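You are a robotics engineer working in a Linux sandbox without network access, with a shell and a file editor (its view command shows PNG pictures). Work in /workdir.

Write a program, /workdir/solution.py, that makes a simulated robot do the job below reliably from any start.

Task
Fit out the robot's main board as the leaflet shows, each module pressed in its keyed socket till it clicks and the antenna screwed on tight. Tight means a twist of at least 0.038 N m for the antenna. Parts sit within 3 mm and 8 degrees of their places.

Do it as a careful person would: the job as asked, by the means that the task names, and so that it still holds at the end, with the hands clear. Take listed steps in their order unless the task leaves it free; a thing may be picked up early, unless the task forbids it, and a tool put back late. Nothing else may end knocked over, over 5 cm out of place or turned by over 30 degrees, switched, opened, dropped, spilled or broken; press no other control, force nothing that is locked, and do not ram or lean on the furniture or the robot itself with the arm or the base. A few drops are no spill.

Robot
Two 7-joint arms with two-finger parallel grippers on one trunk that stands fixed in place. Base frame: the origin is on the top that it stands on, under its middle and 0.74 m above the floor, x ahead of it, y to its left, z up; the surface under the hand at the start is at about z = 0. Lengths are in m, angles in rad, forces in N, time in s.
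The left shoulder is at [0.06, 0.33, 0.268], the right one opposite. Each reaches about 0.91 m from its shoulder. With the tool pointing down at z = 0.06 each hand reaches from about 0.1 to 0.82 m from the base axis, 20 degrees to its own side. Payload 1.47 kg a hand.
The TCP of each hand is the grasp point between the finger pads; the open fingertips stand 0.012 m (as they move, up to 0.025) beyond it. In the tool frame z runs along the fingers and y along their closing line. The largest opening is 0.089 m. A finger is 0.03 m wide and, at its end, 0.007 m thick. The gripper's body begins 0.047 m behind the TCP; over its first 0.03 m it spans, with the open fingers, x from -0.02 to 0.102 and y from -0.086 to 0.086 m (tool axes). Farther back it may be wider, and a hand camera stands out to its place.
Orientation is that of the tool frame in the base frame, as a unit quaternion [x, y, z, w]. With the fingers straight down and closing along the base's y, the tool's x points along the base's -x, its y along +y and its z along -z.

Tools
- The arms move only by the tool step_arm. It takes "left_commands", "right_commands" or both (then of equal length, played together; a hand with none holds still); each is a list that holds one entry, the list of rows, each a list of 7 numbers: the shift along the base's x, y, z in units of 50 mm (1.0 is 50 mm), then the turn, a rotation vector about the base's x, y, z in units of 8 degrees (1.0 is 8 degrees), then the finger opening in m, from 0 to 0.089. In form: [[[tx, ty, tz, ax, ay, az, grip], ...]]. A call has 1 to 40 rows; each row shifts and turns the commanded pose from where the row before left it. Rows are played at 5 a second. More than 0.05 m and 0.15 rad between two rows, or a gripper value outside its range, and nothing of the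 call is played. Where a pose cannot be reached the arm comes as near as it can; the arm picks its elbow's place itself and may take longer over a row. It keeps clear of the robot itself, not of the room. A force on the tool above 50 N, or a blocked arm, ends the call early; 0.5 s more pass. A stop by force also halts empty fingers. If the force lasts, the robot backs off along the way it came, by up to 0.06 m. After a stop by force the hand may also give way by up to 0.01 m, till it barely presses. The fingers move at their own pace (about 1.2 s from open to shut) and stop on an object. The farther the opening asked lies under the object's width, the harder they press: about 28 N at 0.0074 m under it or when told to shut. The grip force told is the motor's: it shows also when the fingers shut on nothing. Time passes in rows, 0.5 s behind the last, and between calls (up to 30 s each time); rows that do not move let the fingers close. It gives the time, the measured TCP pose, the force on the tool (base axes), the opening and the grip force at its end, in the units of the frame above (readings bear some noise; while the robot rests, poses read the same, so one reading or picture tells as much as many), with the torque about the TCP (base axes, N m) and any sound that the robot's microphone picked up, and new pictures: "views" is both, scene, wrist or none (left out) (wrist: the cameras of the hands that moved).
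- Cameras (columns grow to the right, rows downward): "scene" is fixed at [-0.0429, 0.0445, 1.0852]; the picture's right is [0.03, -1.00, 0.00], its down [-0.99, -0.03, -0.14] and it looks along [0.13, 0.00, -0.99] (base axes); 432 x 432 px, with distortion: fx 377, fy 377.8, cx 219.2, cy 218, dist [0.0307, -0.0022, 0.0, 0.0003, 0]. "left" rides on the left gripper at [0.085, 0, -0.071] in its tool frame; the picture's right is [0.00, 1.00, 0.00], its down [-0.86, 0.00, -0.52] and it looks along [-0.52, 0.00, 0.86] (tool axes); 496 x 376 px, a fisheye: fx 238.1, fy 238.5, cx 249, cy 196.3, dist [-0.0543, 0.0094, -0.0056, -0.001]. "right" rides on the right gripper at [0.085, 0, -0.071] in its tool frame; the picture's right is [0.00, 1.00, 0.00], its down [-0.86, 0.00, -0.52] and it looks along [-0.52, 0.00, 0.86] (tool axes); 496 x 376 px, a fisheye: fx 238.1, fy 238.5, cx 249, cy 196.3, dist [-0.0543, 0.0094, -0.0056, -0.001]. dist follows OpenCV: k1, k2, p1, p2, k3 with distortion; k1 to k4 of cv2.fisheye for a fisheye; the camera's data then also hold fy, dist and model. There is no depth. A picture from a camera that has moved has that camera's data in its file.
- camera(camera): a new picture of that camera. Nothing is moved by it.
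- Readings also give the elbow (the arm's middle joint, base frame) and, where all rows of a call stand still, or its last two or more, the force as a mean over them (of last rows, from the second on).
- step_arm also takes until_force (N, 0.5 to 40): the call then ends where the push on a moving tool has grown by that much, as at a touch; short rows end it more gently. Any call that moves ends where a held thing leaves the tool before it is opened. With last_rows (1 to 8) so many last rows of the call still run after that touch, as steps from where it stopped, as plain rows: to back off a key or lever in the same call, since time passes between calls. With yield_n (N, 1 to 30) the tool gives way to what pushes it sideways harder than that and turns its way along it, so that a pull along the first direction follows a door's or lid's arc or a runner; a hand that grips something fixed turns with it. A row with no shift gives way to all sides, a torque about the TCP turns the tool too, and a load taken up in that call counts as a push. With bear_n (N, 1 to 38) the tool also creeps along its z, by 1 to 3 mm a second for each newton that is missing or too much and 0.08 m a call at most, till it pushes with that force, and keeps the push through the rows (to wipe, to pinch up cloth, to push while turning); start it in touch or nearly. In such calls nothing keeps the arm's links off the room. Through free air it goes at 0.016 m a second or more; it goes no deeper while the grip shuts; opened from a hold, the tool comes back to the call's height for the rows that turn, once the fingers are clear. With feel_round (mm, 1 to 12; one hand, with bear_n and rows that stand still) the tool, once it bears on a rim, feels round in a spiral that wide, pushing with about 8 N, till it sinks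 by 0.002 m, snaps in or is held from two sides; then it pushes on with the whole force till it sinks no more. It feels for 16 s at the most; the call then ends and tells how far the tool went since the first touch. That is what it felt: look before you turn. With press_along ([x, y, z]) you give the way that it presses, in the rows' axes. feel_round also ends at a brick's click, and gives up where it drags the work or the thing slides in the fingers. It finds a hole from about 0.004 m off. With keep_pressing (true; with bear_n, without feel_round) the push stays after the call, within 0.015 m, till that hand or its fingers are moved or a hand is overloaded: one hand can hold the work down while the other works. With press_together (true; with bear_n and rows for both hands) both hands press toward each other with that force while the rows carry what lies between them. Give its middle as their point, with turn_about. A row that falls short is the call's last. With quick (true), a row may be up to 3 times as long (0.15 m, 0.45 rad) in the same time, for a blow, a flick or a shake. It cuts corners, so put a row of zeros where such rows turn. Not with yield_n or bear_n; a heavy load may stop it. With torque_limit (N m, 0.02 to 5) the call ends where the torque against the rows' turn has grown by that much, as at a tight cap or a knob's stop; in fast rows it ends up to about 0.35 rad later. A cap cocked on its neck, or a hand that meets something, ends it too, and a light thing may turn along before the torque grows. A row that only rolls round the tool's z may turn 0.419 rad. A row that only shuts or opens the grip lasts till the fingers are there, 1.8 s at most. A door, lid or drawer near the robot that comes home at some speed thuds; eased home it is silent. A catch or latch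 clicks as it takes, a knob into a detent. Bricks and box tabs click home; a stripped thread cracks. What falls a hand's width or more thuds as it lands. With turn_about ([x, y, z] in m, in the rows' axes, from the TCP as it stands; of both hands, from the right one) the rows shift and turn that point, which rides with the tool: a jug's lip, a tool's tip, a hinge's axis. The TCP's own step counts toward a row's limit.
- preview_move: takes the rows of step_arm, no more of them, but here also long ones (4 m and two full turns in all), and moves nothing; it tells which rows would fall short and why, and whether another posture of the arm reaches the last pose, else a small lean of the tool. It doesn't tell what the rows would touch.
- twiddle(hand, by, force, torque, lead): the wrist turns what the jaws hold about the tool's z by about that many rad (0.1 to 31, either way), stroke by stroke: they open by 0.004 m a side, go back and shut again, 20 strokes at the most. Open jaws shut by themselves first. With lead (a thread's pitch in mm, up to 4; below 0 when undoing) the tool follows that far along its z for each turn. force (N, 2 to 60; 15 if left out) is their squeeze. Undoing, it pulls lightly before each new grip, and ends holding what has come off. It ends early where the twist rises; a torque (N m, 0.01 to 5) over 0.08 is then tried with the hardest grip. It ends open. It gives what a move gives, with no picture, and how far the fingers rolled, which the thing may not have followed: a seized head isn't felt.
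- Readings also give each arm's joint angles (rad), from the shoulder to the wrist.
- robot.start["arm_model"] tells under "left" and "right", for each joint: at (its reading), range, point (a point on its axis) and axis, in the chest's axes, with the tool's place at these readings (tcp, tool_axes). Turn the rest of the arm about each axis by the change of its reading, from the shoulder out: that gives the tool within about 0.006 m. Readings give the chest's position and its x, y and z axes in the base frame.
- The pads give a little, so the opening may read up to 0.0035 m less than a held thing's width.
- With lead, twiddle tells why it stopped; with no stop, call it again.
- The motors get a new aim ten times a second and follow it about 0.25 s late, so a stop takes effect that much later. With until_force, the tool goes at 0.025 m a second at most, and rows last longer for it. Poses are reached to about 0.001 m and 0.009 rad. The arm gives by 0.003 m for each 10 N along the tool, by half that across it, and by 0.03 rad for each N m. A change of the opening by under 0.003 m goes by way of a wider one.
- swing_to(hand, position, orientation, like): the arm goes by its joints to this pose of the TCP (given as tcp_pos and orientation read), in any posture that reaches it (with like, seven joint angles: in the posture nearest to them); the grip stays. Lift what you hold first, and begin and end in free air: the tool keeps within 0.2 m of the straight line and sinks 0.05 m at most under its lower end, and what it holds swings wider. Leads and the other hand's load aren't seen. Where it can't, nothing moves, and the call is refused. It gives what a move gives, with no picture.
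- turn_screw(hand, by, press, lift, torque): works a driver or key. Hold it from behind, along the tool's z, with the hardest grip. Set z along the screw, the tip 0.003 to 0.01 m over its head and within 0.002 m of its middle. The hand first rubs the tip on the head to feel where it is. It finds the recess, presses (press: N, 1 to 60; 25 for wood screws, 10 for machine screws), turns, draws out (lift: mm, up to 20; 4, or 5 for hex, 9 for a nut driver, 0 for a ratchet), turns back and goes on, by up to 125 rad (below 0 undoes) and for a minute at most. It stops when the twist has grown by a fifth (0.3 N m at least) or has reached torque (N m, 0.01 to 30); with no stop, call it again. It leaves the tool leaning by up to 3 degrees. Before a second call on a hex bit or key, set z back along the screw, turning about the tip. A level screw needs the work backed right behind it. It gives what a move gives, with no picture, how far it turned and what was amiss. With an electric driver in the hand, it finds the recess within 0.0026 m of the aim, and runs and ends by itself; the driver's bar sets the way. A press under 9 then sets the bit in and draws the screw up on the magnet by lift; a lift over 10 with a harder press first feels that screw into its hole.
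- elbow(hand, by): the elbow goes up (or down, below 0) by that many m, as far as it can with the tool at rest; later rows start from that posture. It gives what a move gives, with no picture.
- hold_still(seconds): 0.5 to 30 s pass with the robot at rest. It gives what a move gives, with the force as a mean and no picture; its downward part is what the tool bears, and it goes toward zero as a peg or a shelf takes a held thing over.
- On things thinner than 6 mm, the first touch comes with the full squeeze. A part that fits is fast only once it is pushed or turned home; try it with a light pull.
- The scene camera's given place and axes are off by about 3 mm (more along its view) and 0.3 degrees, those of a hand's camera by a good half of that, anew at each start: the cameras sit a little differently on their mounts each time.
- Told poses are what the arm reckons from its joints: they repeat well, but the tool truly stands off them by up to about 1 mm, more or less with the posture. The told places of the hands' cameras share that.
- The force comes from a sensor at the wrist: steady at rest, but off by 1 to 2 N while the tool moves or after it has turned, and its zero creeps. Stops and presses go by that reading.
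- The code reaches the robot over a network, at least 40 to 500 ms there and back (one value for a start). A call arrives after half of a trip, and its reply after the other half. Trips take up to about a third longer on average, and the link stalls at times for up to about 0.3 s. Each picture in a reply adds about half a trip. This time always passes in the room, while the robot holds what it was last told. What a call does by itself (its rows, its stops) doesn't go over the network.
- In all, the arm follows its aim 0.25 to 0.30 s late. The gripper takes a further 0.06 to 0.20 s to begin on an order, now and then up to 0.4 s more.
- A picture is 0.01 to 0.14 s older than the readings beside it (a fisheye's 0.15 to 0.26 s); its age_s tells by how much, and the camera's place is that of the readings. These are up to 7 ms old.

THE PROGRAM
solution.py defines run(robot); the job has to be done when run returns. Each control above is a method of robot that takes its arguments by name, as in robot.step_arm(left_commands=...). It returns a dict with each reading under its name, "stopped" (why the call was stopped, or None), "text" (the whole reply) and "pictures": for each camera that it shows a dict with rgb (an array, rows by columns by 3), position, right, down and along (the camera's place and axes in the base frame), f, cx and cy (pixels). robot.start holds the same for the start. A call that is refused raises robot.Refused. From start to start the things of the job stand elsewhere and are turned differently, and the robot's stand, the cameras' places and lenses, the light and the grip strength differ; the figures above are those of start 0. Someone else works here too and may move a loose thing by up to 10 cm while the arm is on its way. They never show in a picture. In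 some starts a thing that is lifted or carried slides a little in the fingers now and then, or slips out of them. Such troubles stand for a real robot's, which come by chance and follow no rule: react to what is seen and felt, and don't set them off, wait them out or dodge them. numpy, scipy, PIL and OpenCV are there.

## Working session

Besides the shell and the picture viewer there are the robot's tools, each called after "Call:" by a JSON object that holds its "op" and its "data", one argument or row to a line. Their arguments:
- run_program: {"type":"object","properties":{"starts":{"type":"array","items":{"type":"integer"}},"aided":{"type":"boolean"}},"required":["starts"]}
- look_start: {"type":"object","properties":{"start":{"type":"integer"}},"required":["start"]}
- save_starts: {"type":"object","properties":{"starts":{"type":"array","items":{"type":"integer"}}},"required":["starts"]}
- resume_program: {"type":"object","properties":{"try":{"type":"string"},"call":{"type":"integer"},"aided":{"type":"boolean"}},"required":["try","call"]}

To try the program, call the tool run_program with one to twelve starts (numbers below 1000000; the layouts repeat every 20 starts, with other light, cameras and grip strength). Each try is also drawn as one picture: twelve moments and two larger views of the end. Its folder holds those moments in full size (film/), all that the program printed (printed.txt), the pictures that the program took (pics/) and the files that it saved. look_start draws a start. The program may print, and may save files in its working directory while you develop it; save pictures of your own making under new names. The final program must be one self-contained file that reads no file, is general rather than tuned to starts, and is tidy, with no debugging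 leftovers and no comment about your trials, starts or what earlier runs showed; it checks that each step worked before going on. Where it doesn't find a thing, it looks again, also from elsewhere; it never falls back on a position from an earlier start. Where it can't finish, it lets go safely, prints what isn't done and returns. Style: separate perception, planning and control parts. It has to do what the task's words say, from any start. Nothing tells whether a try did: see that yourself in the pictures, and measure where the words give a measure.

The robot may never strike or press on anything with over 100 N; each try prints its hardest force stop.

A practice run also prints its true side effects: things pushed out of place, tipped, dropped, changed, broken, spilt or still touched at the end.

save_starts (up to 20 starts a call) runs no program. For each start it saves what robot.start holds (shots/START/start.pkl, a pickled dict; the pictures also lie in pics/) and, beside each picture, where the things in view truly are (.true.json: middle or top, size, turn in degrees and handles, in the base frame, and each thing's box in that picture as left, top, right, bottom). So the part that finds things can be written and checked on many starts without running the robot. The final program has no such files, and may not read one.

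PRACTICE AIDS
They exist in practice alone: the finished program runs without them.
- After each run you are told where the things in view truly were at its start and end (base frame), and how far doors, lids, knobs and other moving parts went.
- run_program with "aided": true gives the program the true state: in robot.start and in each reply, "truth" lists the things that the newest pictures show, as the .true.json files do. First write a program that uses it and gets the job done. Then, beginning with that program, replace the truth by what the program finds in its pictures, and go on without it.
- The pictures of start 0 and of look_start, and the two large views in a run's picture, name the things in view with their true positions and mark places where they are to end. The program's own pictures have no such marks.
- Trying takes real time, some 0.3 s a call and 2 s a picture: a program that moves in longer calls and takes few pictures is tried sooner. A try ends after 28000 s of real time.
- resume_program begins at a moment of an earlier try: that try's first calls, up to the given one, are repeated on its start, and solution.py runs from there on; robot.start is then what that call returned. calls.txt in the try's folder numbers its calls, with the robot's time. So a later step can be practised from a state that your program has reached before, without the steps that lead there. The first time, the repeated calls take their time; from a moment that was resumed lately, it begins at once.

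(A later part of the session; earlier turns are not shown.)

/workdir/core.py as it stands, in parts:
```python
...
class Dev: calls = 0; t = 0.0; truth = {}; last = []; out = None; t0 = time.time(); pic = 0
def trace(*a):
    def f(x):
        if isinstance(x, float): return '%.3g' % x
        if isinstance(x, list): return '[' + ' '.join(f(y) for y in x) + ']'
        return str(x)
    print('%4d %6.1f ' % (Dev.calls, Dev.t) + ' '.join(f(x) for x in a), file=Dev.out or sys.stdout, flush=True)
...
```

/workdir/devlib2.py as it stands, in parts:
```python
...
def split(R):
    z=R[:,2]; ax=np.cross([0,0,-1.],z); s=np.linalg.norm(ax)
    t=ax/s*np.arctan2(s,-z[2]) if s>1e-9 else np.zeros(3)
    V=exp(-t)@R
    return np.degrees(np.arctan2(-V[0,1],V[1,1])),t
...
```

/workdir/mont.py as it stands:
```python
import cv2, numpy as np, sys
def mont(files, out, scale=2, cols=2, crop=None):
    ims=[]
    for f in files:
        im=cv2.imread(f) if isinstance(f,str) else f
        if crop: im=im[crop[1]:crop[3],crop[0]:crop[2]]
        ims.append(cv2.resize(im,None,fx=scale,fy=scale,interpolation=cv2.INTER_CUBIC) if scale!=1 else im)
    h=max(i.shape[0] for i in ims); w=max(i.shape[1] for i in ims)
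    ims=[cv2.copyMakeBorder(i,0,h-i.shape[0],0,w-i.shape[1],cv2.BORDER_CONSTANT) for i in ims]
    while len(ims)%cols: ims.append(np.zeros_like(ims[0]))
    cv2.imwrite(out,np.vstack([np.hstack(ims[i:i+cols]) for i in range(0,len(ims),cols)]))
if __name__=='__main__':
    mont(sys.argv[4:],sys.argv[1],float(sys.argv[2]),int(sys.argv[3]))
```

Call:
{"op": "run_program", "data": {
  "starts": [9,12,6,15],
  "aided": true
}}

```text
start 9: the program ran to its end; ended at 2302 s after 989 calls; force stops 0; side effects: none; picture: runs/022_start9/film.png
truly, at the start (base frame, m): gyro module middle [0.393, -0.079, 0.008], turned 95.0 degrees; processor board middle [0.504, -0.228, 0.013], turned 95.0 degrees; fuse middle [0.091, 0.189, 0.014], turned -119.0 degrees; fuse middle [0.461, 0.206, 0.014], turned -135.0 degrees; relay middle [0.253, -0.098, 0.018], turned -95.0 degrees; capacitor middle [0.164, -0.107, 0.023], turned -83.0 degrees; capacitor middle [0.183, 0.034, 0.023], turned -39.0 degrees; driver card middle [0.523, 0.341, 0.021], turned 15.0 degrees; driver card middle [0.467, 0.098, 0.021], turned -172.0 degrees; driver card middle [0.195, 0.126, 0.021], turned 102.0 degrees; driver card middle [0.129, 0.139, 0.021], turned 35.0 degrees; radio module middle [0.479, -0.026, 0.013], turned -85.0 degrees; antenna middle [0.302, -0.249, 0.038], turned -90.0 degrees; leaflet middle [0.636, 0.063, 0.133], turned -98.0 degrees
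truly, at the end (base frame, m): processor board middle [0.334, 0.05, 0.04], turned -90.0 degrees; fuse middle [0.27, 0.086, 0.04], turned -90.0 degrees; fuse middle [0.27, 0.051, 0.04], turned 90.0 degrees; relay middle [0.272, 0.014, 0.041], turned -89.0 degrees; capacitor middle [0.394, 0.026, 0.05], turned -90.0 degrees; capacitor middle [0.394, 0.074, 0.05], turned -89.0 degrees; driver card middle [0.305, -0.012, 0.048], turned -90.0 degrees; driver card middle [0.355, 0.114, 0.047], turned -90.0 degrees; driver card middle [0.305, 0.115, 0.047], turned -90.0 degrees; radio module middle [0.479, -0.026, 0.013], turned -85.0 degrees
The gyro module is in its place.
The processor board is in its place.
The relay is in its place.
The fuse is in its place.
The fuse is in its place.
The capacitor is in its place.
The capacitor is in its place.
The driver card is in its place.
The driver card is in its place.
The driver card is in its place.
Setback: the driver card is not in its place.
Giving up: a driver card was not found.
Not done: 1 x driver card, 1 x radio module, 1 x antenna, tightening the antenna.
sim 2302 real 2432 cpu 474 calls 989

start 12: the program ran to its end; ended at 3769 s after 2432 calls; force stops 0; side effects: none; picture: runs/022_start12/film.png
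truly, at the start (base frame, m): gyro module middle [0.379, -0.189, 0.012], turned -52.0 degrees; processor board middle [0.159, -0.429, 0.013], turned -68.0 degrees; fuse middle [0.192, 0.075, 0.014], turned 5.0 degrees; fuse middle [0.2, 0.013, 0.014], turned -161.0 degrees; relay middle [0.499, -0.188, 0.014], turned -4.0 degrees; capacitor middle [0.539, -0.373, 0.023], turned -116.0 degrees; capacitor middle [0.2, -0.254, 0.023], turned -102.0 degrees; driver card middle [0.291, 0.072, 0.021], turned -115.0 degrees; driver card middle [0.154, 0.147, 0.021], turned -119.0 degrees; driver card middle [0.448, 0.067, 0.021], turned 29.0 degrees; driver card middle [0.352, 0.327, 0.021], turned 50.0 degrees; radio module middle [0.152, -0.089, 0.013], turned 100.0 degrees; antenna middle [0.302, -0.349, 0.038], turned -90.0 degrees; leaflet middle [0.599, 0.056, 0.133], turned -86.0 degrees
truly, at the end (base frame, m): processor board middle [0.334, -0.05, 0.04], turned -90.0 degrees; fuse middle [0.27, -0.05, 0.04], turned 90.0 degrees; fuse middle [0.27, -0.014, 0.04], turned -90.0 degrees; relay middle [0.272, -0.086, 0.041], turned -91.0 degrees; capacitor middle [0.394, -0.026, 0.05], turned -88.0 degrees; capacitor middle [0.394, -0.074, 0.05], turned -90.0 degrees; driver card middle [0.305, 0.014, 0.048], turned -90.0 degrees; driver card middle [0.3, -0.012, 0.042], turned -86.0 degrees; driver card middle [0.355, 0.013, 0.048], turned -90.0 degrees; driver card middle [0.355, -0.113, 0.048], turned -90.0 degrees; radio module middle [0.152, -0.089, 0.013], turned 100.0 degrees; antenna middle [0.302, -0.349, 0.038], turned -90.0 degrees
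The gyro module is in its place.
The processor board is in its place.
The relay is in its place.
The fuse is in its place.
The fuse is in its place.
Setback: the capacitor is not as it was seen before.
The capacitor is in its place.
The capacitor is in its place.
Setback: the driver card is not in its place.
The driver card is in its place.
The driver card is in its place.
The driver card is in its place.
Giving up: a driver card was not found.
Not done: 1 x driver card, 1 x radio module, 1 x antenna, tightening the antenna.
sim 3769 real 3767 cpu 701 calls 2432

start 6: the program ran to its end; ended at 4272 s after 1373 calls; force stops 0; side effects: none; picture: runs/022_start6/film.png
truly, at the start (base frame, m): gyro module middle [0.5, 0.219, 0.008], turned 159.0 degrees; processor board middle [0.164, -0.257, 0.013], turned -126.0 degrees; fuse middle [0.43, 0.214, 0.004], turned 92.0 degrees; fuse middle [0.481, 0.302, 0.014], turned -21.0 degrees; relay middle [0.479, -0.184, 0.014], turned -171.0 degrees; capacitor middle [0.195, -0.003, 0.012], turned 56.0 degrees; capacitor middle [0.283, -0.435, 0.023], turned 94.0 degrees; driver card middle [0.144, 0.203, 0.021], turned 137.0 degrees; driver card middle [0.163, 0.294, 0.021], turned -87.0 degrees; driver card middle [0.218, 0.102, 0.021], turned 157.0 degrees; driver card middle [0.205, 0.245, 0.021], turned 20.0 degrees; radio module middle [0.462, -0.096, 0.013], turned 115.0 degrees; antenna middle [0.302, -0.349, 0.038], turned -90.0 degrees; leaflet middle [0.634, -0.051, 0.133], turned -95.0 degrees
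truly, at the end (base frame, m): processor board middle [0.334, -0.05, 0.04], turned -90.0 degrees; fuse middle [0.27, -0.013, 0.041], turned 90.0 degrees; fuse middle [0.27, -0.05, 0.04], turned -90.0 degrees; relay middle [0.272, -0.086, 0.041], turned -91.0 degrees; capacitor middle [0.394, -0.074, 0.05], turned -89.0 degrees; capacitor middle [0.394, -0.026, 0.05], turned -90.0 degrees; driver card middle [0.304, 0.013, 0.048], turned -90.0 degrees; driver card middle [0.355, -0.114, 0.047], turned -89.0 degrees; driver card middle [0.356, 0.013, 0.048], turned -90.0 degrees; driver card middle [0.305, -0.114, 0.048], turned -90.0 degrees; radio module middle [0.462, -0.096, 0.013], turned 115.0 degrees; antenna middle [0.302, -0.349, 0.038], turned -90.0 degrees
Setback: the gyro module has slid in the fingers.
The gyro module is in its place.
Setback: something nearby has moved.
The processor board is in its place.
Setback: the relay is not as it was seen before.
The relay is in its place.
The fuse is in its place.
The fuse is in its place.
The capacitor is in its place.
The capacitor is in its place.
The driver card is in its place.
The driver card is in its place.
The driver card is in its place.
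Setback: the driver card is not in its place.
Setback: there is no way to take hold of the driver card.
Setback: there is no way to take hold of the driver card.
Setback: there is no way to take hold of the driver card.
Setback: there is no way to take hold of the driver card.
Setback: there is no way to take hold of the driver card.
Giving up: too many tries at the same step.
Not done: 1 x driver card, 1 x radio module, 1 x antenna, tightening the antenna.
sim 4272 real 5028 cpu 1831 calls 1373

start 15: the program ran to its end; ended at 295 s after 154 calls; force stops 0; side effects: none; picture: runs/022_start15/film.png
truly, at the start (base frame, m): gyro module middle [0.381, 0.17, 0.008], turned 35.0 degrees; processor board middle [0.38, -0.489, 0.013], turned -84.0 degrees; fuse middle [0.337, 0.296, 0.014], turned -19.0 degrees; fuse middle [0.278, 0.284, 0.014], turned 81.0 degrees; relay middle [0.376, -0.221, 0.014], turned 57.0 degrees; capacitor middle [0.442, -0.281, 0.023], turned 120.0 degrees; capacitor middle [0.381, 0.037, 0.023], turned -134.0 degrees; driver card middle [0.192, 0.039, 0.023], turned -90.0 degrees; driver card middle [0.261, 0.038, 0.025], turned 103.0 degrees; driver card middle [0.347, 0.25, 0.023], turned -16.0 degrees; driver card middle [0.12, -0.106, 0.021], turned -82.0 degrees; radio module middle [0.187, -0.416, 0.013], turned -75.0 degrees; antenna middle [0.252, -0.399, 0.038], turned -90.0 degrees; leaflet middle [0.537, -0.017, 0.133], turned -93.0 degrees
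truly, at the end (base frame, m): gyro module middle [0.284, -0.1, 0.034], turned -91.0 degrees; processor board middle [0.284, -0.1, 0.04], turned -90.0 degrees; fuse middle [0.337, 0.296, 0.014], turned -19.0 degrees; fuse middle [0.278, 0.284, 0.014], turned 81.0 degrees; relay middle [0.461, -0.44, 0.014], turned 0.0 degrees; capacitor middle [0.442, -0.281, 0.023], turned 120.0 degrees; capacitor middle [0.381, 0.037, 0.023], turned -134.0 degrees; driver card middle [0.192, 0.039, 0.023], turned -90.0 degrees; driver card middle [0.261, 0.038, 0.025], turned 103.0 degrees; driver card middle [0.347, 0.25, 0.023], turned -16.0 degrees; driver card middle [0.12, -0.106, 0.021], turned -82.0 degrees; radio module middle [0.187, -0.416, 0.013], turned -75.0 degrees; antenna middle [0.252, -0.399, 0.038], turned -90.0 degrees
The gyro module is in its place.
The processor board is in its place.
Giving up: too many tries at the same step.
Not done: 1 x relay, 2 x fuse, 2 x capacitor, 4 x driver card, 1 x radio module, 1 x antenna, tightening the antenna.
sim 295 real 341 cpu 38 calls 154
```

```bash
cd /workdir; for s in 9 12 6; do echo == $s; grep -n "SETBACK\|sits \|pressed" runs/022_start$s/trace.txt | cut -c1-190 | head -42; done
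```

```text
== 9
109:  51  127.2 pressed {'force': 15, 'feel_round': 3} height -0.8 side [0.2211 0.223 ] True F [-1.21, 1.57, 7.76] T [-0.02, 0.04, 0.0]
112:  53  130.0 sits gyro module q 4.0 area 1279 (mm 0.5 0.4 0.0 deg 1.2 0.3 0.2) at 0.334 0.051 0.036 tilt 1 TRUE-EST(-0.2 -1.3 -1.6 tilt 1 yaw 0.9)
144:  72  174.9 pressed {'force': 15, 'feel_round': 3} height -0.5 side [-0.335  -1.0422] True F [-3.19, -1.72, 7.67] T [-0.04, -0.02, 0.03]
147:  74  177.8 sits processor board q 4.9 area 6669 (mm -0.4 0.2 0.2 deg -0.5 0.7 -0.1) at 0.333 0.048 0.040 tilt 1 TRUE-EST(0.6 1.5 -0.1 tilt 0 yaw 0.1)
175:  87  205.6 pressed {'force': 15, 'feel_round': 3} height -1.0 side [ 0.7903 -0.1528] True F [-1.06, -2.5, 8.08] T [-0.07, -0.05, 0.02]
178:  89  208.7 sits relay q 4.7 area 1675 (mm -0.2 -1.0 -0.7 deg -0.7 0.6 0.7) at 0.273 0.012 0.041 tilt 1 TRUE-EST(-0.6 1.6 -0.0 tilt 1 yaw 0.3)
215: 112  267.3 pressed {'force': 15, 'feel_round': 3} height -0.9 side [-0.082  -0.5346] True F [-0.92, 1.13, 7.99] T [-0.04, 0.04, 0.01]
218: 114  270.3 sits fuse q 3.7 area 936 (mm -0.8 -0.4 0.2 deg -0.3 -1.6 -0.2) at 0.269 0.086 0.042 tilt 2 TRUE-EST(0.7 -0.1 -1.9 tilt 2 yaw 0.3)
246: 130  314.3 pressed {'force': 15, 'feel_round': 3} height -0.6 side [-0.2673 -0.2976] True F [-1.66, -0.1, 7.57] T [0.09, -0.04, 0.0]
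249: 132  317.2 sits fuse q 1.8 area 707 (mm 0.1 0.9 -0.5 deg -0.5 0.0 1.0) at 0.270 0.052 0.041 tilt 1 TRUE-EST(-0.4 -0.8 -1.4 tilt 1 yaw 179.0)
277: 148  355.1 pressed {'force': 15, 'feel_round': 3} height -0.1 side [ 0.1533 -1.0302] True F [-2.28, 1.23, 8.41] T [0.0, 0.04, -0.02]
280: 150  358.1 sits capacitor q 3.4 area 2247 (mm -0.5 0.3 0.2 deg 0.2 0.5 0.1) at 0.394 0.075 0.051 tilt 1 TRUE-EST(0.0 -0.9 -0.7 tilt 0 yaw 1.0)
309: 163  391.6 pressed {'force': 15, 'feel_round': 3} height -0.0 side [ 0.1216 -0.2739] True F [-2.84, 2.37, 7.64] T [0.01, 0.0, 0.0]
312: 165  394.7 sits capacitor q 3.6 area 2255 (mm -0.2 -0.5 0.3 deg 0.1 0.3 -0.6) at 0.394 0.027 0.051 tilt 0 TRUE-EST(-0.1 -0.7 -0.9 tilt 0 yaw 0.6)
338: 178  435.5 pressed {'force': 15, 'feel_round': 3} height -0.9 side [ 0.1715 -0.5389] True F [-1.17, 0.56, 7.67] T [0.02, 0.07, 0.0]
341: 180  438.5 sits driver card q -0.4 area 1574 (mm -0.2 0.9 -1.2 deg -2.7 -1.3 0.1) at 0.355 -0.012 0.048 tilt 3 TRUE-EST(-0.1 -1.1 0.3 tilt 3 yaw -0.1)
346: 184  445.1 sits driver card q 1.1 area 7319 (mm 0.2 1.7 -0.9 deg -1.2 -0.6 -0.2) at 0.355 -0.011 0.047 tilt 1 TRUE-EST(-0.2 -1.8 1.3 tilt 3 yaw 0.2)
379: 204  524.8 pressed {'force': 15, 'feel_round': 3} height 2.2 side [ 0.7044 -1.2553] False F [0.17, -0.18, 7.92] T [-0.24, 0.03, 0.0]
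381: 205  526.0 pressed {'force': 25} height -0.5 side [ 0.3025 -0.7291] True F [-4.21, -10.12, 20.06] T [-0.44, 0.24, -0.01]
384: 207  529.5 sits driver card q 0.3 area 1849 (mm -1.3 -0.6 -1.6 deg -0.4 -0.7 0.6) at 0.356 0.113 0.047 tilt 1 TRUE-EST(-0.7 1.2 -0.0 tilt 1 yaw -0.5)
389: 211  536.0 sits driver card q 1.3 area 7720 (mm 0.2 -0.7 -0.9 deg -1.0 -0.2 0.1) at 0.355 0.112 0.047 tilt 1 TRUE-EST(-0.4 2.3 0.0 tilt 1 yaw 0.0)
415: 224  582.3 pressed {'force': 15, 'feel_round': 3} height 1.1 side [-0.0673  0.1976] False F [-0.46, -0.45, 8.17] T [-0.03, -0.03, 0.01]
417: 225  583.6 pressed {'force': 25} height -1.3 side [-0.2809  0.1203] True F [-4.11, -7.62, 16.55] T [-0.42, 0.18, 0.0]
420: 227  586.8 sits driver card q 0.6 area 1548 (mm -0.1 -0.1 -1.1 deg -3.0 -1.4 -0.4) at 0.307 0.113 0.048 tilt 3 TRUE-EST(-1.7 2.1 -0.5 tilt 2 yaw 0.5)
425: 231  590.7 sits driver card q 1.3 area 7083 (mm -1.4 -0.4 -1.2 deg -2.9 -0.4 -0.3) at 0.305 0.112 0.047 tilt 3 TRUE-EST(0.1 2.8 -0.3 tilt 2 yaw 0.4)
454: 247  646.4 pressed {'force': 15, 'feel_round': 3} height 0.3 side [ 0.2074 -1.6773] False F [-0.64, -0.54, 7.93] T [-0.42, 0.35, -0.01]
456: 248  647.8 pressed {'force': 25} height -1.6 side [ 0.2297 -0.9079] True F [-11.77, -6.4, 20.91] T [-0.18, 0.37, 0.04]
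459: 250  651.3 sits driver card q -0.4 area 1523 (mm -0.4 0.1 -0.2 deg 0.1 -0.7 1.4) at 0.305 -0.013 0.048 tilt 1 TRUE-EST(-0.5 0.8 -0.5 tilt 6 yaw -1.4)
465: 255  656.7 sits driver card q 0.8 area 7240 (mm -0.8 0.7 0.3 deg -1.8 -0.4 -0.4) at 0.306 -0.012 0.049 tilt 2 TRUE-EST(-0.6 0.4 -0.9 tilt 6 yaw 0.4)
466: 255  656.7 SETBACK the driver card is not in its place
== 12
93:  51  120.0 pressed {'force': 15, 'feel_round': 3} height -1.3 side [-0.2009 -0.806 ] True F [-0.74, 2.87, 7.77] T [0.04, 0.01, -0.01]
96:  53  123.2 sits gyro module q 4.0 area 974 (mm 0.5 0.2 -0.2 deg -0.7 0.1 0.1) at 0.336 -0.050 0.036 tilt 1 TRUE-EST(-1.8 0.2 -1.7 tilt 1 yaw -0.0)
126:  69  165.4 pressed {'force': 15, 'feel_round': 3} height -0.9 side [-1.5663 -0.1833] True F [-2.1, 0.78, 7.83] T [0.02, 0.02, 0.0]
129:  71  168.9 sits processor board q 4.3 area 5931 (mm 0.2 -0.4 -0.4 deg -0.8 -0.2 0.0) at 0.334 -0.050 0.040 tilt 1 TRUE-EST(0.5 -0.0 0.2 tilt 0 yaw -0.0)
155:  84  206.4 pressed {'force': 15, 'feel_round': 3} height -1.7 side [ 0.5013 -1.2896] True F [-1.04, 0.54, 8.29] T [-0.03, 0.01, -0.03]
158:  86  209.6 sits relay q 4.7 area 1656 (mm -1.0 -0.5 -1.3 deg 1.2 0.8 -0.4) at 0.271 -0.085 0.040 tilt 1 TRUE-EST(0.6 -1.1 0.7 tilt 1 yaw -0.5)
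190: 102  248.8 pressed {'force': 15, 'feel_round': 3} height -1.8 side [1.0396 0.0172] True F [-1.61, -1.36, 7.96] T [-0.06, 0.0, 0.01]
193: 104  252.1 sits fuse q 2.2 area 834 (mm -0.5 -0.1 -0.5 deg -1.3 1.8 0.4) at 0.269 -0.013 0.041 tilt 2 TRUE-EST(1.3 -1.0 -1.2 tilt 0 yaw -0.4)
229: 121  295.4 pressed {'force': 15, 'feel_round': 3} height -2.0 side [ 0.6339 -0.2713] True F [-1.98, -2.04, 7.72] T [0.07, 0.01, 0.0]
232: 123  298.6 sits fuse q 1.7 area 664 (mm -0.6 1.0 -0.7 deg -0.2 0.9 0.9) at 0.269 -0.048 0.041 tilt 1 TRUE-EST(1.2 -2.3 -1.1 tilt 1 yaw 179.1)
248: 133  330.3 SETBACK the capacitor is not as it was seen before
301: 163  402.5 pressed {'force': 15, 'feel_round': 3} height -0.3 side [1.0319 0.3423] True F [-2.75, 1.73, 7.29] T [-0.02, -0.04, 0.0]
304: 165  406.0 sits capacitor q 4.0 area 2447 (mm -0.3 -0.5 -0.3 deg -0.3 0.6 0.0) at 0.394 -0.075 0.051 tilt 1 TRUE-EST(-0.2 0.7 -0.9 tilt 0 yaw 0.0)
333: 181  446.1 pressed {'force': 15, 'feel_round': 3} height -1.0 side [-0.4667 -1.3336] True F [-2.79, -0.61, 7.43] T [0.03, 0.03, 0.0]
336: 183  449.5 sits capacitor q 3.4 area 2175 (mm -0.9 1.0 -0.5 deg 0.4 0.6 0.3) at 0.394 -0.025 0.050 tilt 1 TRUE-EST(0.1 -0.9 -0.3 tilt 0 yaw 1.8)
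360: 196  486.8 pressed {'force': 15, 'feel_round': 3} height 0.4 side [ 0.2932 -1.9282] False F [-1.18, -0.65, 7.77] T [0.0, -0.01, 0.01]
362: 197  488.2 pressed {'force': 25} height -1.7 side [-0.1277 -2.0203] True F [-5.74, -6.12, 17.41] T [-0.34, 0.2, 0.03]
365: 199  492.1 sits driver card q -0.5 area 1742 (mm -0.9 -0.6 -1.1 deg 2.5 -1.1 0.4) at 0.356 0.014 0.048 tilt 3 TRUE-EST(0.5 -1.2 0.2 tilt 3 yaw -0.3)
370: 203  500.1 sits driver card q 1.0 area 7396 (mm 0.7 -1.3 -0.1 deg 1.7 1.8 0.3) at 0.355 0.014 0.047 tilt 2 TRUE-EST(0.7 -0.6 0.6 tilt 3 yaw -0.3)
371: 203  500.1 SETBACK the driver card is not in its place
864: 319  797.7 pressed {'force': 15, 'feel_round': 3} height 4.3 side [-0.9147 18.9838] False F [3.16, -0.7, 7.55] T [-0.02, -0.01, 0.0]
871: 322  822.9 pressed {'force': 15, 'feel_round': 4} height 1.2 side [-0.1742 -1.1291] False F [-0.34, 0.77, 7.89] T [0.36, -0.06, 0.02]
873: 323  824.3 pressed {'force': 25} height -1.8 side [-0.2874 -0.9936] True F [-0.92, 4.37, 18.17] T [0.1, 0.23, 0.02]
876: 325  828.0 sits driver card q -0.3 area 1846 (mm -0.5 -0.5 -1.6 deg 1.7 -1.5 0.5) at 0.356 0.014 0.047 tilt 2 TRUE-EST(-0.7 -1.1 0.7 tilt 2 yaw -0.5)
881: 329  835.4 sits driver card q 1.0 area 7306 (mm -0.5 -1.0 -0.5 deg 1.3 0.2 0.4) at 0.354 0.014 0.047 tilt 1 TRUE-EST(0.7 -0.7 0.8 tilt 2 yaw -0.4)
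908: 342  880.3 pressed {'force': 15, 'feel_round': 3} height 1.2 side [-0.1173 -2.4869] False F [-0.28, -0.14, 7.86] T [0.01, -0.01, 0.01]
910: 343  881.7 pressed {'force': 25} height -1.4 side [-0.449  -1.8492] True F [-3.23, -6.51, 16.57] T [-0.29, 0.33, 0.0]
913: 345  885.6 sits driver card q 0.4 area 1524 (mm -0.7 0.4 -1.0 deg -2.8 -3.1 -0.2) at 0.306 0.015 0.048 tilt 4 TRUE-EST(-0.9 -0.9 -0.0 tilt 2 yaw 0.3)
918: 349  890.3 sits driver card q 1.3 area 6735 (mm -1.4 0.1 -0.3 deg -1.8 -1.6 -0.3) at 0.305 0.016 0.048 tilt 2 TRUE-EST(0.3 -1.9 -0.1 tilt 2 yaw 0.3)
947: 365  940.9 pressed {'force': 15, 'feel_round': 3} height -0.5 side [ 0.1431 -0.7708] True F [-0.53, 0.21, 7.61] T [-0.06, -0.02, 0.02]
950: 367  944.3 sits driver card q -0.4 area 1547 (mm 0.3 1.1 -0.9 deg -3.5 -0.4 -0.1) at 0.356 -0.113 0.048 tilt 4 TRUE-EST(-1.5 0.4 -0.0 tilt 3 yaw 0.1)
957: 374  954.7 sits driver card q 2.0 area 6874 (mm 1.1 0.2 -0.1 deg -4.1 -0.6 -0.2) at 0.357 -0.114 0.048 tilt 4 TRUE-EST(-1.8 0.7 -0.5 tilt 3 yaw 0.3)
== 6
124:  49  112.7 SETBACK the gyro module has slid in the fingers
134:  53  123.9 pressed {'force': 15, 'feel_round': 3} height -2.5 side [ 0.1324 -2.0461] True F [-0.84, 0.47, 8.42] T [-0.01, 0.05, 0.02]
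137:  55  126.8 sits gyro module q 4.1 area 1044 (mm 0.4 0.2 -0.0 deg -0.2 -0.1 -0.1) at 0.335 -0.050 0.036 tilt 0 TRUE-EST(-1.5 -0.2 -1.6 tilt 1 yaw 0.3)
155:  66  146.1 SETBACK something nearby has moved
183:  79  182.4 pressed {'force': 15, 'feel_round': 3} height -0.6 side [0.2539 0.0394] True F [-1.78, 2.0, 6.52] T [-0.01, 0.0, 0.0]
186:  81  185.4 sits processor board q 4.2 area 7525 (mm 0.0 0.6 0.3 deg 0.3 -0.0 -0.0) at 0.335 -0.049 0.041 tilt 0 TRUE-EST(-0.7 -0.8 -0.8 tilt 0 yaw 0.2)
199:  87  201.5 SETBACK the relay is not as it was seen before
246: 112  258.2 pressed {'force': 15, 'feel_round': 3} height 0.3 side [ 0.2274 -0.6994] True F [-0.86, 0.2, 7.57] T [-0.03, 0.1, -0.01]
249: 114  261.2 sits relay q 4.7 area 1691 (mm -0.5 -0.4 0.2 deg 0.1 -0.9 0.3) at 0.273 -0.086 0.042 tilt 1 TRUE-EST(-0.9 0.3 -0.6 tilt 2 yaw -1.2)
275: 127  293.8 pressed {'force': 15, 'feel_round': 3} height -0.3 side [0.0382 0.2457] True F [-2.16, 0.56, 7.78] T [0.05, 0.01, 0.0]
278: 129  296.6 sits fuse q 2.5 area 886 (mm -0.2 -0.4 -0.5 deg -0.1 0.6 0.1) at 0.271 -0.051 0.041 tilt 1 TRUE-EST(-1.1 0.9 -1.0 tilt 0 yaw -179.9)
378: 179  441.2 pressed {'force': 15, 'feel_round': 3} height -0.3 side [0.4854 0.2412] True F [-0.55, -0.71, 7.68] T [0.11, -0.04, 0.03]
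381: 181  444.2 sits fuse q 1.8 area 790 (mm -0.4 -0.4 -0.3 deg 0.4 0.7 0.7) at 0.269 -0.015 0.041 tilt 1 TRUE-EST(0.9 1.7 0.4 tilt 2 yaw -0.5)
411: 198  483.9 pressed {'force': 15, 'feel_round': 3} height -0.6 side [0.605  0.4593] True F [-0.5, -2.93, 6.82] T [0.0, -0.01, -0.03]
414: 200  486.9 sits capacitor q 4.2 area 2400 (mm 0.9 -0.5 -0.3 deg -0.8 -0.2 -0.2) at 0.393 -0.027 0.050 tilt 1 TRUE-EST(0.6 0.5 0.2 tilt 0 yaw 0.3)
484: 239  576.7 pressed {'force': 15, 'feel_round': 3} height -0.4 side [-0.1759 -1.0859] True F [-3.34, -1.13, 8.52] T [-0.03, 0.01, -0.01]
487: 241  579.8 sits capacitor q 3.4 area 2267 (mm -0.5 -0.3 0.7 deg -0.0 0.8 0.2) at 0.394 -0.074 0.051 tilt 1 TRUE-EST(0.0 -0.2 -0.9 tilt 0 yaw 1.0)
513: 254  618.2 pressed {'force': 15, 'feel_round': 3} height 1.3 side [-0.5104  1.3865] False F [0.23, -0.65, 7.72] T [0.01, -0.01, -0.01]
515: 255  619.4 pressed {'force': 25} height -1.1 side [-0.848   1.7761] True F [-5.58, -6.26, 17.93] T [-0.35, 0.17, 0.0]
518: 257  622.8 sits driver card q 0.3 area 1790 (mm 0.2 -0.7 -1.5 deg 2.5 3.2 0.7) at 0.354 0.013 0.046 tilt 4 TRUE-EST(2.0 -0.1 1.5 tilt 3 yaw -0.6)
523: 261  626.9 sits driver card q 1.2 area 7113 (mm 0.8 -1.3 0.5 deg 0.2 1.1 0.5) at 0.354 0.014 0.048 tilt 1 TRUE-EST(1.6 -0.5 -0.0 tilt 3 yaw -0.3)
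557: 278  678.5 pressed {'force': 15, 'feel_round': 3} height -0.9 side [-0.4746 -2.1672] True F [-1.35, -0.17, 7.88] T [-0.02, -0.06, 0.0]
560: 280  681.5 sits driver card q 1.9 area 1136 (mm -1.1 -0.8 -0.1 deg 1.3 -1.3 -0.0) at 0.304 0.013 0.048 tilt 2 TRUE-EST(-0.0 0.1 -0.0 tilt 3 yaw 0.2)
581: 289  711.0 pressed {'force': 15, 'feel_round': 3} height 5.6 side [ 0.0898 -2.0756] False F [-0.22, -1.04, 6.83] T [-0.03, -0.08, -0.01]
588: 292  732.6 pressed {'force': 15, 'feel_round': 4} height 2.9 side [-0.6647 -0.6286] True F [-0.71, -0.54, 8.01] T [0.01, 0.0, 0.02]
595: 295  746.1 pressed {'force': 15, 'feel_round': 5} height 1.7 side [-0.227  -0.7608] True F [0.14, -0.96, 8.21] T [0.06, 0.03, 0.01]
598: 297  749.0 sits driver card q -0.3 area 1455 (mm -0.7 0.1 -0.9 deg -0.5 -2.0 0.2) at 0.305 -0.114 0.047 tilt 2 TRUE-EST(0.4 -0.3 0.8 tilt 1 yaw -0.1)
603: 301  753.0 sits driver card q 2.0 area 6815 (mm -2.3 -0.9 -0.6 deg -1.6 -0.7 0.2) at 0.303 -0.115 0.048 tilt 2 TRUE-EST(1.6 0.7 0.1 tilt 1 yaw 0.0)
635: 320  809.9 pressed {'force': 15, 'feel_round': 3} height -0.2 side [ 0.1968 -1.7599] False F [-0.47, 0.0, 7.95] T [-0.05, 0.23, -0.01]
637: 321  811.1 pressed {'force': 25} height -2.1 side [ 0.2901 -1.7619] True F [-7.77, -2.16, 20.83] T [-0.15, 0.27, 0.02]
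640: 323  814.5 sits driver card q -0.1 area 1888 (mm -1.3 -0.0 -1.7 deg -0.6 0.4 0.4) at 0.354 -0.114 0.046 tilt 1 TRUE-EST(1.3 -0.0 0.6 tilt 0 yaw -0.3)
647: 330  825.4 sits driver card q 0.5 area 6005 (mm 1.4 -0.6 -0.9 deg -0.7 -0.5 0.5) at 0.356 -0.115 0.047 tilt 1 TRUE-EST(-1.0 0.6 -0.2 tilt 0 yaw -0.3)
648: 330  825.4 SETBACK the driver card is not in its place
3358:1223 3493.8 SETBACK there is no way to take hold of the driver card
3450:1287 3830.7 SETBACK there is no way to take hold of the driver card
3484:1309 3952.4 SETBACK there is no way to take hold of the driver card
3522:1337 4076.2 SETBACK there is no way to take hold of the driver card
3562:1365 4246.1 SETBACK there is no way to take hold of the driver card
```

```bash
cd /workdir; grep -v "^ *[0-9]* *[0-9.]*    \. \|spot \| go " runs/022_start15/trace.txt | sed -n '30,75p' | cut -c1-200
```

```text
  42   92.1 sight_held gyro module q 4.0 at 0.285 -0.099 0.055 tilt 0 TRUE-EST(-0.7 -1.0 -1.0 tilt 0 yaw -0.0)
  42   92.1 bench (mm 0.4 0.5 -0.3 deg 0.0 0.0 0.0)
  44   99.6 pressed {'force': 15, 'feel_round': 3} height 0.1 side [ 0.3912 -0.0858] True F [-1.35, 2.3, 8.0] T [0.03, -0.06, 0.0]
  46  102.5 sits gyro module q 4.3 area 1159 (mm 0.2 0.1 -0.2 deg 0.6 1.2 -0.3) at 0.285 -0.099 0.035 tilt 1 TRUE-EST(-0.7 -0.9 -0.9 tilt 0 yaw -0.7)
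  46  102.5 ROUND processor board real 128 cpu 26
  53  116.3 examine processor board q 5.2 lead 26642 [False False] at 0.380 -0.490 0.013 tilt 0 TRUE-EST(-0.0 0.6 -0.5 tilt 0 yaw 0.4)
  53  116.3 PICK processor board right moves 1 axis 0 tilt 0 opening 0.06 tcp [ 0.38   -0.4896  0.0335]
  55  121.3 sight processor board False (mm 0.2 0.2 0.1 deg 0.0 0.0 0.1) at 0.380 -0.489 0.014 tilt 0 TRUE-EST(-0.2 0.4 -0.6 tilt 0 yaw 0.3)
  55  121.3       bare capacitor share 0.23 of 148, gain 1.5
  56  124.4 sight processor board False (mm 0.3 0.0 -0.2 deg 0.0 0.0 -0.0) at 0.380 -0.489 0.013 tilt 0 TRUE-EST(-0.5 0.4 -0.4 tilt 0 yaw 0.3)
  58  127.9 held firm 39375 slid 39678 area 7982 (mm -0.3 0.1 -0.1 deg 0.0 0.1 -0.0) (mm 0.5 0.1 -0.9 deg 0.0 0.7 -0.0)
  58  127.9 sight_held processor board q 4.9 at 0.380 -0.490 0.038 tilt 0 TRUE-EST(-0.4 -0.2 -0.1 tilt 0 yaw 0.1)
  58  127.9 ROUND processor board real 157 cpu 29
  58  127.9 DROP processor board seat 0 tilt 0 part tilt 0 [ 0.2844 -0.0993  0.0271]
  60  132.3 held firm 37259 slid 37417 area 7982 (mm 0.0 -0.0 0.0 deg -0.0 0.0 0.0) (mm 0.4 -0.0 -0.4 deg -0.0 0.3 0.0)
  60  132.3 sight_held processor board q 4.6 at 0.284 -0.099 0.064 tilt 0 TRUE-EST(0.2 0.2 -0.4 tilt 0 yaw -0.2)
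  60  132.3 bench (mm -1.0 -0.9 -0.2 deg 0.0 -0.0 -0.0)
  62  138.1 pressed {'force': 15, 'feel_round': 3} height 0.0 side [-0.0287  0.2597] True F [-2.4, -2.23, 7.93] T [0.05, -0.03, 0.01]
  64  141.2 sits processor board q 4.8 area 6580 (mm 0.6 -0.1 0.5 deg 0.1 -0.0 0.0) at 0.284 -0.100 0.040 tilt 0 TRUE-EST(0.1 0.1 -0.2 tilt 0 yaw -0.1)
  64  141.2 ROUND relay real 173 cpu 30
  71  151.7 examine relay q 4.9 lead 645 [False False] at 0.376 -0.221 0.014 tilt 0 TRUE-EST(0.3 0.2 -0.0 tilt 0 yaw 0.0)
  71  151.7       bare antenna share 0.13 of 270, gain 1.7
  71  151.7       bare antenna share 0.12 of 369, gain 1.5
  71  151.7       bare capacitor share 0.10 of 1925, gain 3.7
  71  151.7 PICK relay right moves 1 axis 1 tilt 0 opening 0.032 tcp [ 0.379  -0.2162  0.0366]
  73  155.0 sight relay False (mm -0.1 -0.0 0.0 deg -0.0 -0.0 -0.0) at 0.376 -0.221 0.014 tilt 0 TRUE-EST(0.4 0.3 -0.0 tilt 0 yaw 0.1)
  73  155.0       bare capacitor share 0.12 of 1868, gain 3.6
  74  158.1 sight relay False (mm 0.0 0.1 -0.0 deg -0.0 -0.0 -0.1) at 0.376 -0.221 0.014 tilt 0 TRUE-EST(0.4 0.2 0.0 tilt 0 yaw 0.1)
  76  161.6 held firm 8047 slid 7964 area 1941 (mm -0.3 0.1 -0.1 deg -0.0 0.0 0.0) (mm -1.3 0.0 0.9 deg -0.0 0.6 0.0)
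  76  161.6 sight_held relay q 3.9 at 0.376 -0.222 0.039 tilt 0 TRUE-EST(0.5 -0.4 0.0 tilt 0 yaw 0.2)
  76  161.6 ROUND relay real 210 cpu 32
  76  161.6 DROP relay seat None tilt 0 part tilt 0 [ 0.46 -0.44 -0.  ]
  78  165.8 held firm 9684 slid 10207 area 1938 (mm -0.1 0.0 0.0 deg -0.0 0.0 0.0) (mm 5.2 -0.1 -5.2 deg -0.0 -19.1 -0.0)
  78  165.8 sight_held relay q 4.8 at 0.460 -0.440 0.038 tilt 0 TRUE-EST(0.1 -0.6 0.7 tilt 0 yaw 0.1)
  79  169.3 put down at height 0.1 F [-0.1, -0.2, 0.2] T [0.03, -0.04, 0.01]
  81  172.3 after release at 0.460 -0.440 0.014 tilt 0 TRUE-EST(1.0 -1.0 -0.1 tilt 0 yaw 0.0)
  81  172.3 ROUND relay real 228 cpu 32
  85  177.1 examine relay q 5.0 lead 847 [False False] at 0.461 -0.441 0.014 tilt 0 TRUE-EST(0.4 -0.2 -0.1 tilt 0 yaw -0.2)
  85  177.1       bare radio module share 0.11 of 161, gain 1.5
  85  177.1 ROUND relay real 235 cpu 33
  85  177.1 PICK relay right moves 1 axis 1 tilt 0 opening 0.032 tcp [ 0.4666 -0.4408  0.0366]
  87  182.2 sight relay False (mm -0.2 0.5 0.2 deg 0.0 0.0 0.1) at 0.460 -0.440 0.014 tilt 0 TRUE-EST(0.6 -0.7 -0.3 tilt 0 yaw -0.3)
  87  182.2       bare capacitor share 0.11 of 1162, gain 3.7
  88  185.2 sight relay False (mm -0.0 0.0 -0.1 deg -0.0 -0.0 0.0) at 0.460 -0.440 0.014 tilt 0 TRUE-EST(0.6 -0.7 -0.2 tilt 0 yaw -0.3)
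  90  188.5 held firm 9520 slid 9422 area 1940 (mm -0.2 0.1 -0.0 deg 0.0 0.0 0.0) (mm -1.7 0.1 1.6 deg 0.0 1.0 0.0)
  90  188.5 sight_held relay q 4.7 at 0.460 -0.440 0.039 tilt 0 TRUE-EST(0.1 -0.1 -0.5 tilt 0 yaw -0.3)
```

```bash
cd /workdir; sed -n '426,466p' runs/022_start9/trace.txt | sed 's/\[[a-z]* joints allow[^]]*\]/[/' | cut -c1-420; grep -n "since the first" runs/022_start9/calls.txt | head -3; sed -n '245,250p' runs/022_start9/calls.txt | cut -c1-300
```

```text
 231  590.7 ROUND driver card real 665 cpu 62
 233  598.0    . step_arm r 28  [ 237.1 -709.9  329.7] w 0.0247  
 233  598.0 go right [ 0.2375 -0.7106  0.33  ] legs [6 20] twist 1.55
 234  600.5    . swing_to r   [ 236.8 -710.   329.9] w 0.0247  
 236  603.9    . step_arm l 13  [450.1 382.9  69.8] w 0.0247 PIC 
 236  603.9 go left [0.4496 0.3839 0.0708] legs [11] twist 0.40
 238  605.8    . step_arm l 5  [522.2 420.9  59.3] w 0.0247 PIC 
 238  605.8 go left [0.5215 0.4208 0.0601] legs [3] twist 0.36
 238  605.8 examine driver card q 3.3 lead 8466 [False False] at 0.523 0.342 0.022 tilt 0 TRUE-EST(0.4 -0.9 -0.8 tilt 0 yaw -0.2)
 238  605.8 PICK driver card left moves 1 axis 0 tilt 0 opening 0.0252 tcp [0.5227 0.342  0.0447]
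 240  612.9    . step_arm l 27  [523.8 340.8  74.6] w 0.0247 PIC 
 240  612.9 go left [0.5227 0.342  0.0756] legs [2 20 1] twist 0.17
 240  612.9 sight driver card False (mm -0.1 -0.0 -0.7 deg -0.0 -0.0 -0.1) at 0.523 0.342 0.021 tilt 0 TRUE-EST(0.5 -0.9 -0.1 tilt 0 yaw -0.1)
 241  616.2    . step_arm l 12 {'until_force': 7} [522.8 341.1  43.3] w 0.0247 PIC 
 241  616.2 sight driver card False (mm 0.2 -0.0 -0.1 deg 0.0 0.0 0.0) at 0.523 0.342 0.021 tilt 0 TRUE-EST(0.3 -0.9 -0.0 tilt 0 yaw -0.1)
 242  618.2    . step_arm l 2  [522.8 341.1  43.3] w 0.0108  
 243  619.8    . step_arm l 5  [522.7 341.1  74.2] w 0.0108 PIC 
 243  619.8 held firm 5824 slid 5844 area 2292 (mm 0.0 -0.1 0.1 deg -0.1 -0.0 0.0) (mm -0.4 -0.1 0.8 deg -0.1 -0.2 0.1)
 243  619.8 sight_held driver card q 2.4 at 0.522 0.342 0.052 tilt 0 TRUE-EST(-0.0 -0.7 0.1 tilt 0 yaw -0.0)
 243  619.8 ROUND driver card real 688 cpu 64
 243  619.8 DROP driver card seat 3 tilt 0 part tilt 0 [ 0.3046 -0.013   0.028 ]
 245  625.3    . step_arm l 22  [305.7 -13.  101.8] w 0.0108 PIC 
 245  625.3 go left [ 0.3046 -0.013   0.1027] legs [2 14 2] twist 0.64
 245  625.3 held firm 3742 slid 3824 area 2305 (mm -0.0 0.2 0.1 deg 0.0 -0.0 -0.0) (mm -2.0 0.2 -0.3 deg 0.0 -26.9 -0.0)
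 245  625.3 sight_held driver card q 1.6 at 0.305 -0.013 0.079 tilt 1 TRUE-EST(0.6 -0.3 -0.2 tilt 1 yaw -0.3)
 245  625.3 bench (mm 1.2 0.1 -0.4 deg 0.0 -0.0 0.0)
 246  629.4    . step_arm l 23 {'until_force': 3} [306.5 -12.7  75.5] w 0.0108  [stopped in row 15 (left hand): force]
 247  646.4    . step_arm l 3 {'bear_n': 15, 'feel_round': 3} [304.8 -13.4  71.3] w 0.0108  [the left tool went since the first touch: [-0.0013, 0.0006, -0.0038]]
 247  646.4 pressed {'force': 15, 'feel_round': 3} height 0.3 side [ 0.2074 -1.6773] False F [-0.64, -0.54, 7.93] T [-0.42, 0.35, -0.01]
 248  647.8    . step_arm l 3 {'bear_n': 25} [305.3 -13.6  69.4] w 0.0108  [heard: snap]
 248  647.8 pressed {'force': 25} height -1.6 side [ 0.2297 -0.9079] True F [-11.77, -6.4, 20.91] T [-0.18, 0.37, 0.04]
 249  649.7    . step_arm l 2  [305.2 -13.7  69.4] w 0.0247  
 250  651.3    . step_arm l 5  [307.   -5.5  87.7] w 0.0247 PIC 
 250  651.3 sits driver card q -0.4 area 1523 (mm -0.4 0.1 -0.2 deg 0.1 -0.7 1.4) at 0.305 -0.013 0.048 tilt 1 TRUE-EST(-0.5 0.8 -0.5 tilt 6 yaw -1.4)
 252  653.2    . step_arm l 4  [220.9 -12.8  97. ] w 0.0247 PIC 
 252  653.2 go left [ 0.22   -0.0128  0.0978] legs [2] twist 0.71
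 253  655.0    . swing_to l   [220.8 -13.3  97. ] w 0.0247  
 255  656.7    . step_arm l 5  [264.5 -81.4  86.8] w 0.0247 PIC 
 255  656.7 go left [ 0.2639 -0.0807  0.0871] legs [3] twist 0.00
 255  656.7 sits driver card q 0.8 area 7240 (mm -0.8 0.7 0.3 deg -1.8 -0.4 -0.4) at 0.306 -0.012 0.049 tilt 2 TRUE-EST(-0.6 0.4 -0.9 tilt 6 yaw 0.4)
 255  656.7 SETBACK the driver card is not in its place
245 625.3 s step_arm
246 629.4 s step_arm
247 646.4 s step_arm
248 647.8 s step_arm
249 649.7 s step_arm
250 651.3 s step_arm
```

```bash
cd /workdir; cat > pic.py <<'E'
"""python3 pic.py RUN call call ... : montage of the pictures taken at those calls (crop around the fingers with c)"""
import sys,re,glob
from mont import mont
run='runs/'+sys.argv[1]; args=sys.argv[2:]; crop=None; scale=1; cols=3
if args[0]=='c': crop=(148,150,348,310); scale=2; cols=4; args=args[1:]
calls=[int(l.split()[0]) for l in open(run+'/trace.txt') if ' PIC' in l and '  . ' in l]
files=sorted([f for f in glob.glob(run+'/pics/*.png') if not f.split('/')[-1].startswith('000') and 'scene' not in f],key=lambda f:int(f.split('/')[-1].split('_')[0]))
files=files[len(files)-len(calls):] if len(files)>len(calls) else files
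pick=[files[min(range(len(calls)),key=lambda i:abs(calls[i]-int(a)))] for a in args]
print(pick); mont(pick,'v/a.png',scale,min(cols,len(pick)),crop)
E
python3 pic.py 022_start9 245 250 252 255 222 227; head -c 600 runs/022_start9/calls.txt
```

```text
['runs/022_start9/pics/289_left.png', 'runs/022_start9/pics/294_left.png', 'runs/022_start9/pics/296_left.png', 'runs/022_start9/pics/300_left.png', 'runs/022_start9/pics/264_right.png', 'runs/022_start9/pics/269_right.png']
1 2.8 s step_arm
2 4.3 s step_arm
3 4.8 s preview_move
4 9.2 s step_arm
5 11.1 s swing_to
6 11.3 s preview_move
7 12.7 s step_arm
8 13.1 s preview_move
9 15.1 s step_arm
10 15.5 s preview_move
11 20.5 s step_arm
12 23.0 s swing_to
13 23.1 s preview_move
14 26.3 s step_arm
15 32.3 s swing_to
16 32.5 s preview_move
17 34.9 s step_arm
18 35.3 s preview_move
19 37.3 s step_arm
20 37.7 s preview_move
21 39.7 s step_arm
22 40.1 s preview_move
23 42.1 s step_arm
24 42.5 s preview_move
25 44.5 s step_arm
26 44.7 s preview_move
27 47.1 s step_arm
28 47.3 s preview_move
29 49.1 s step_arm
30 49.4 s prev
```

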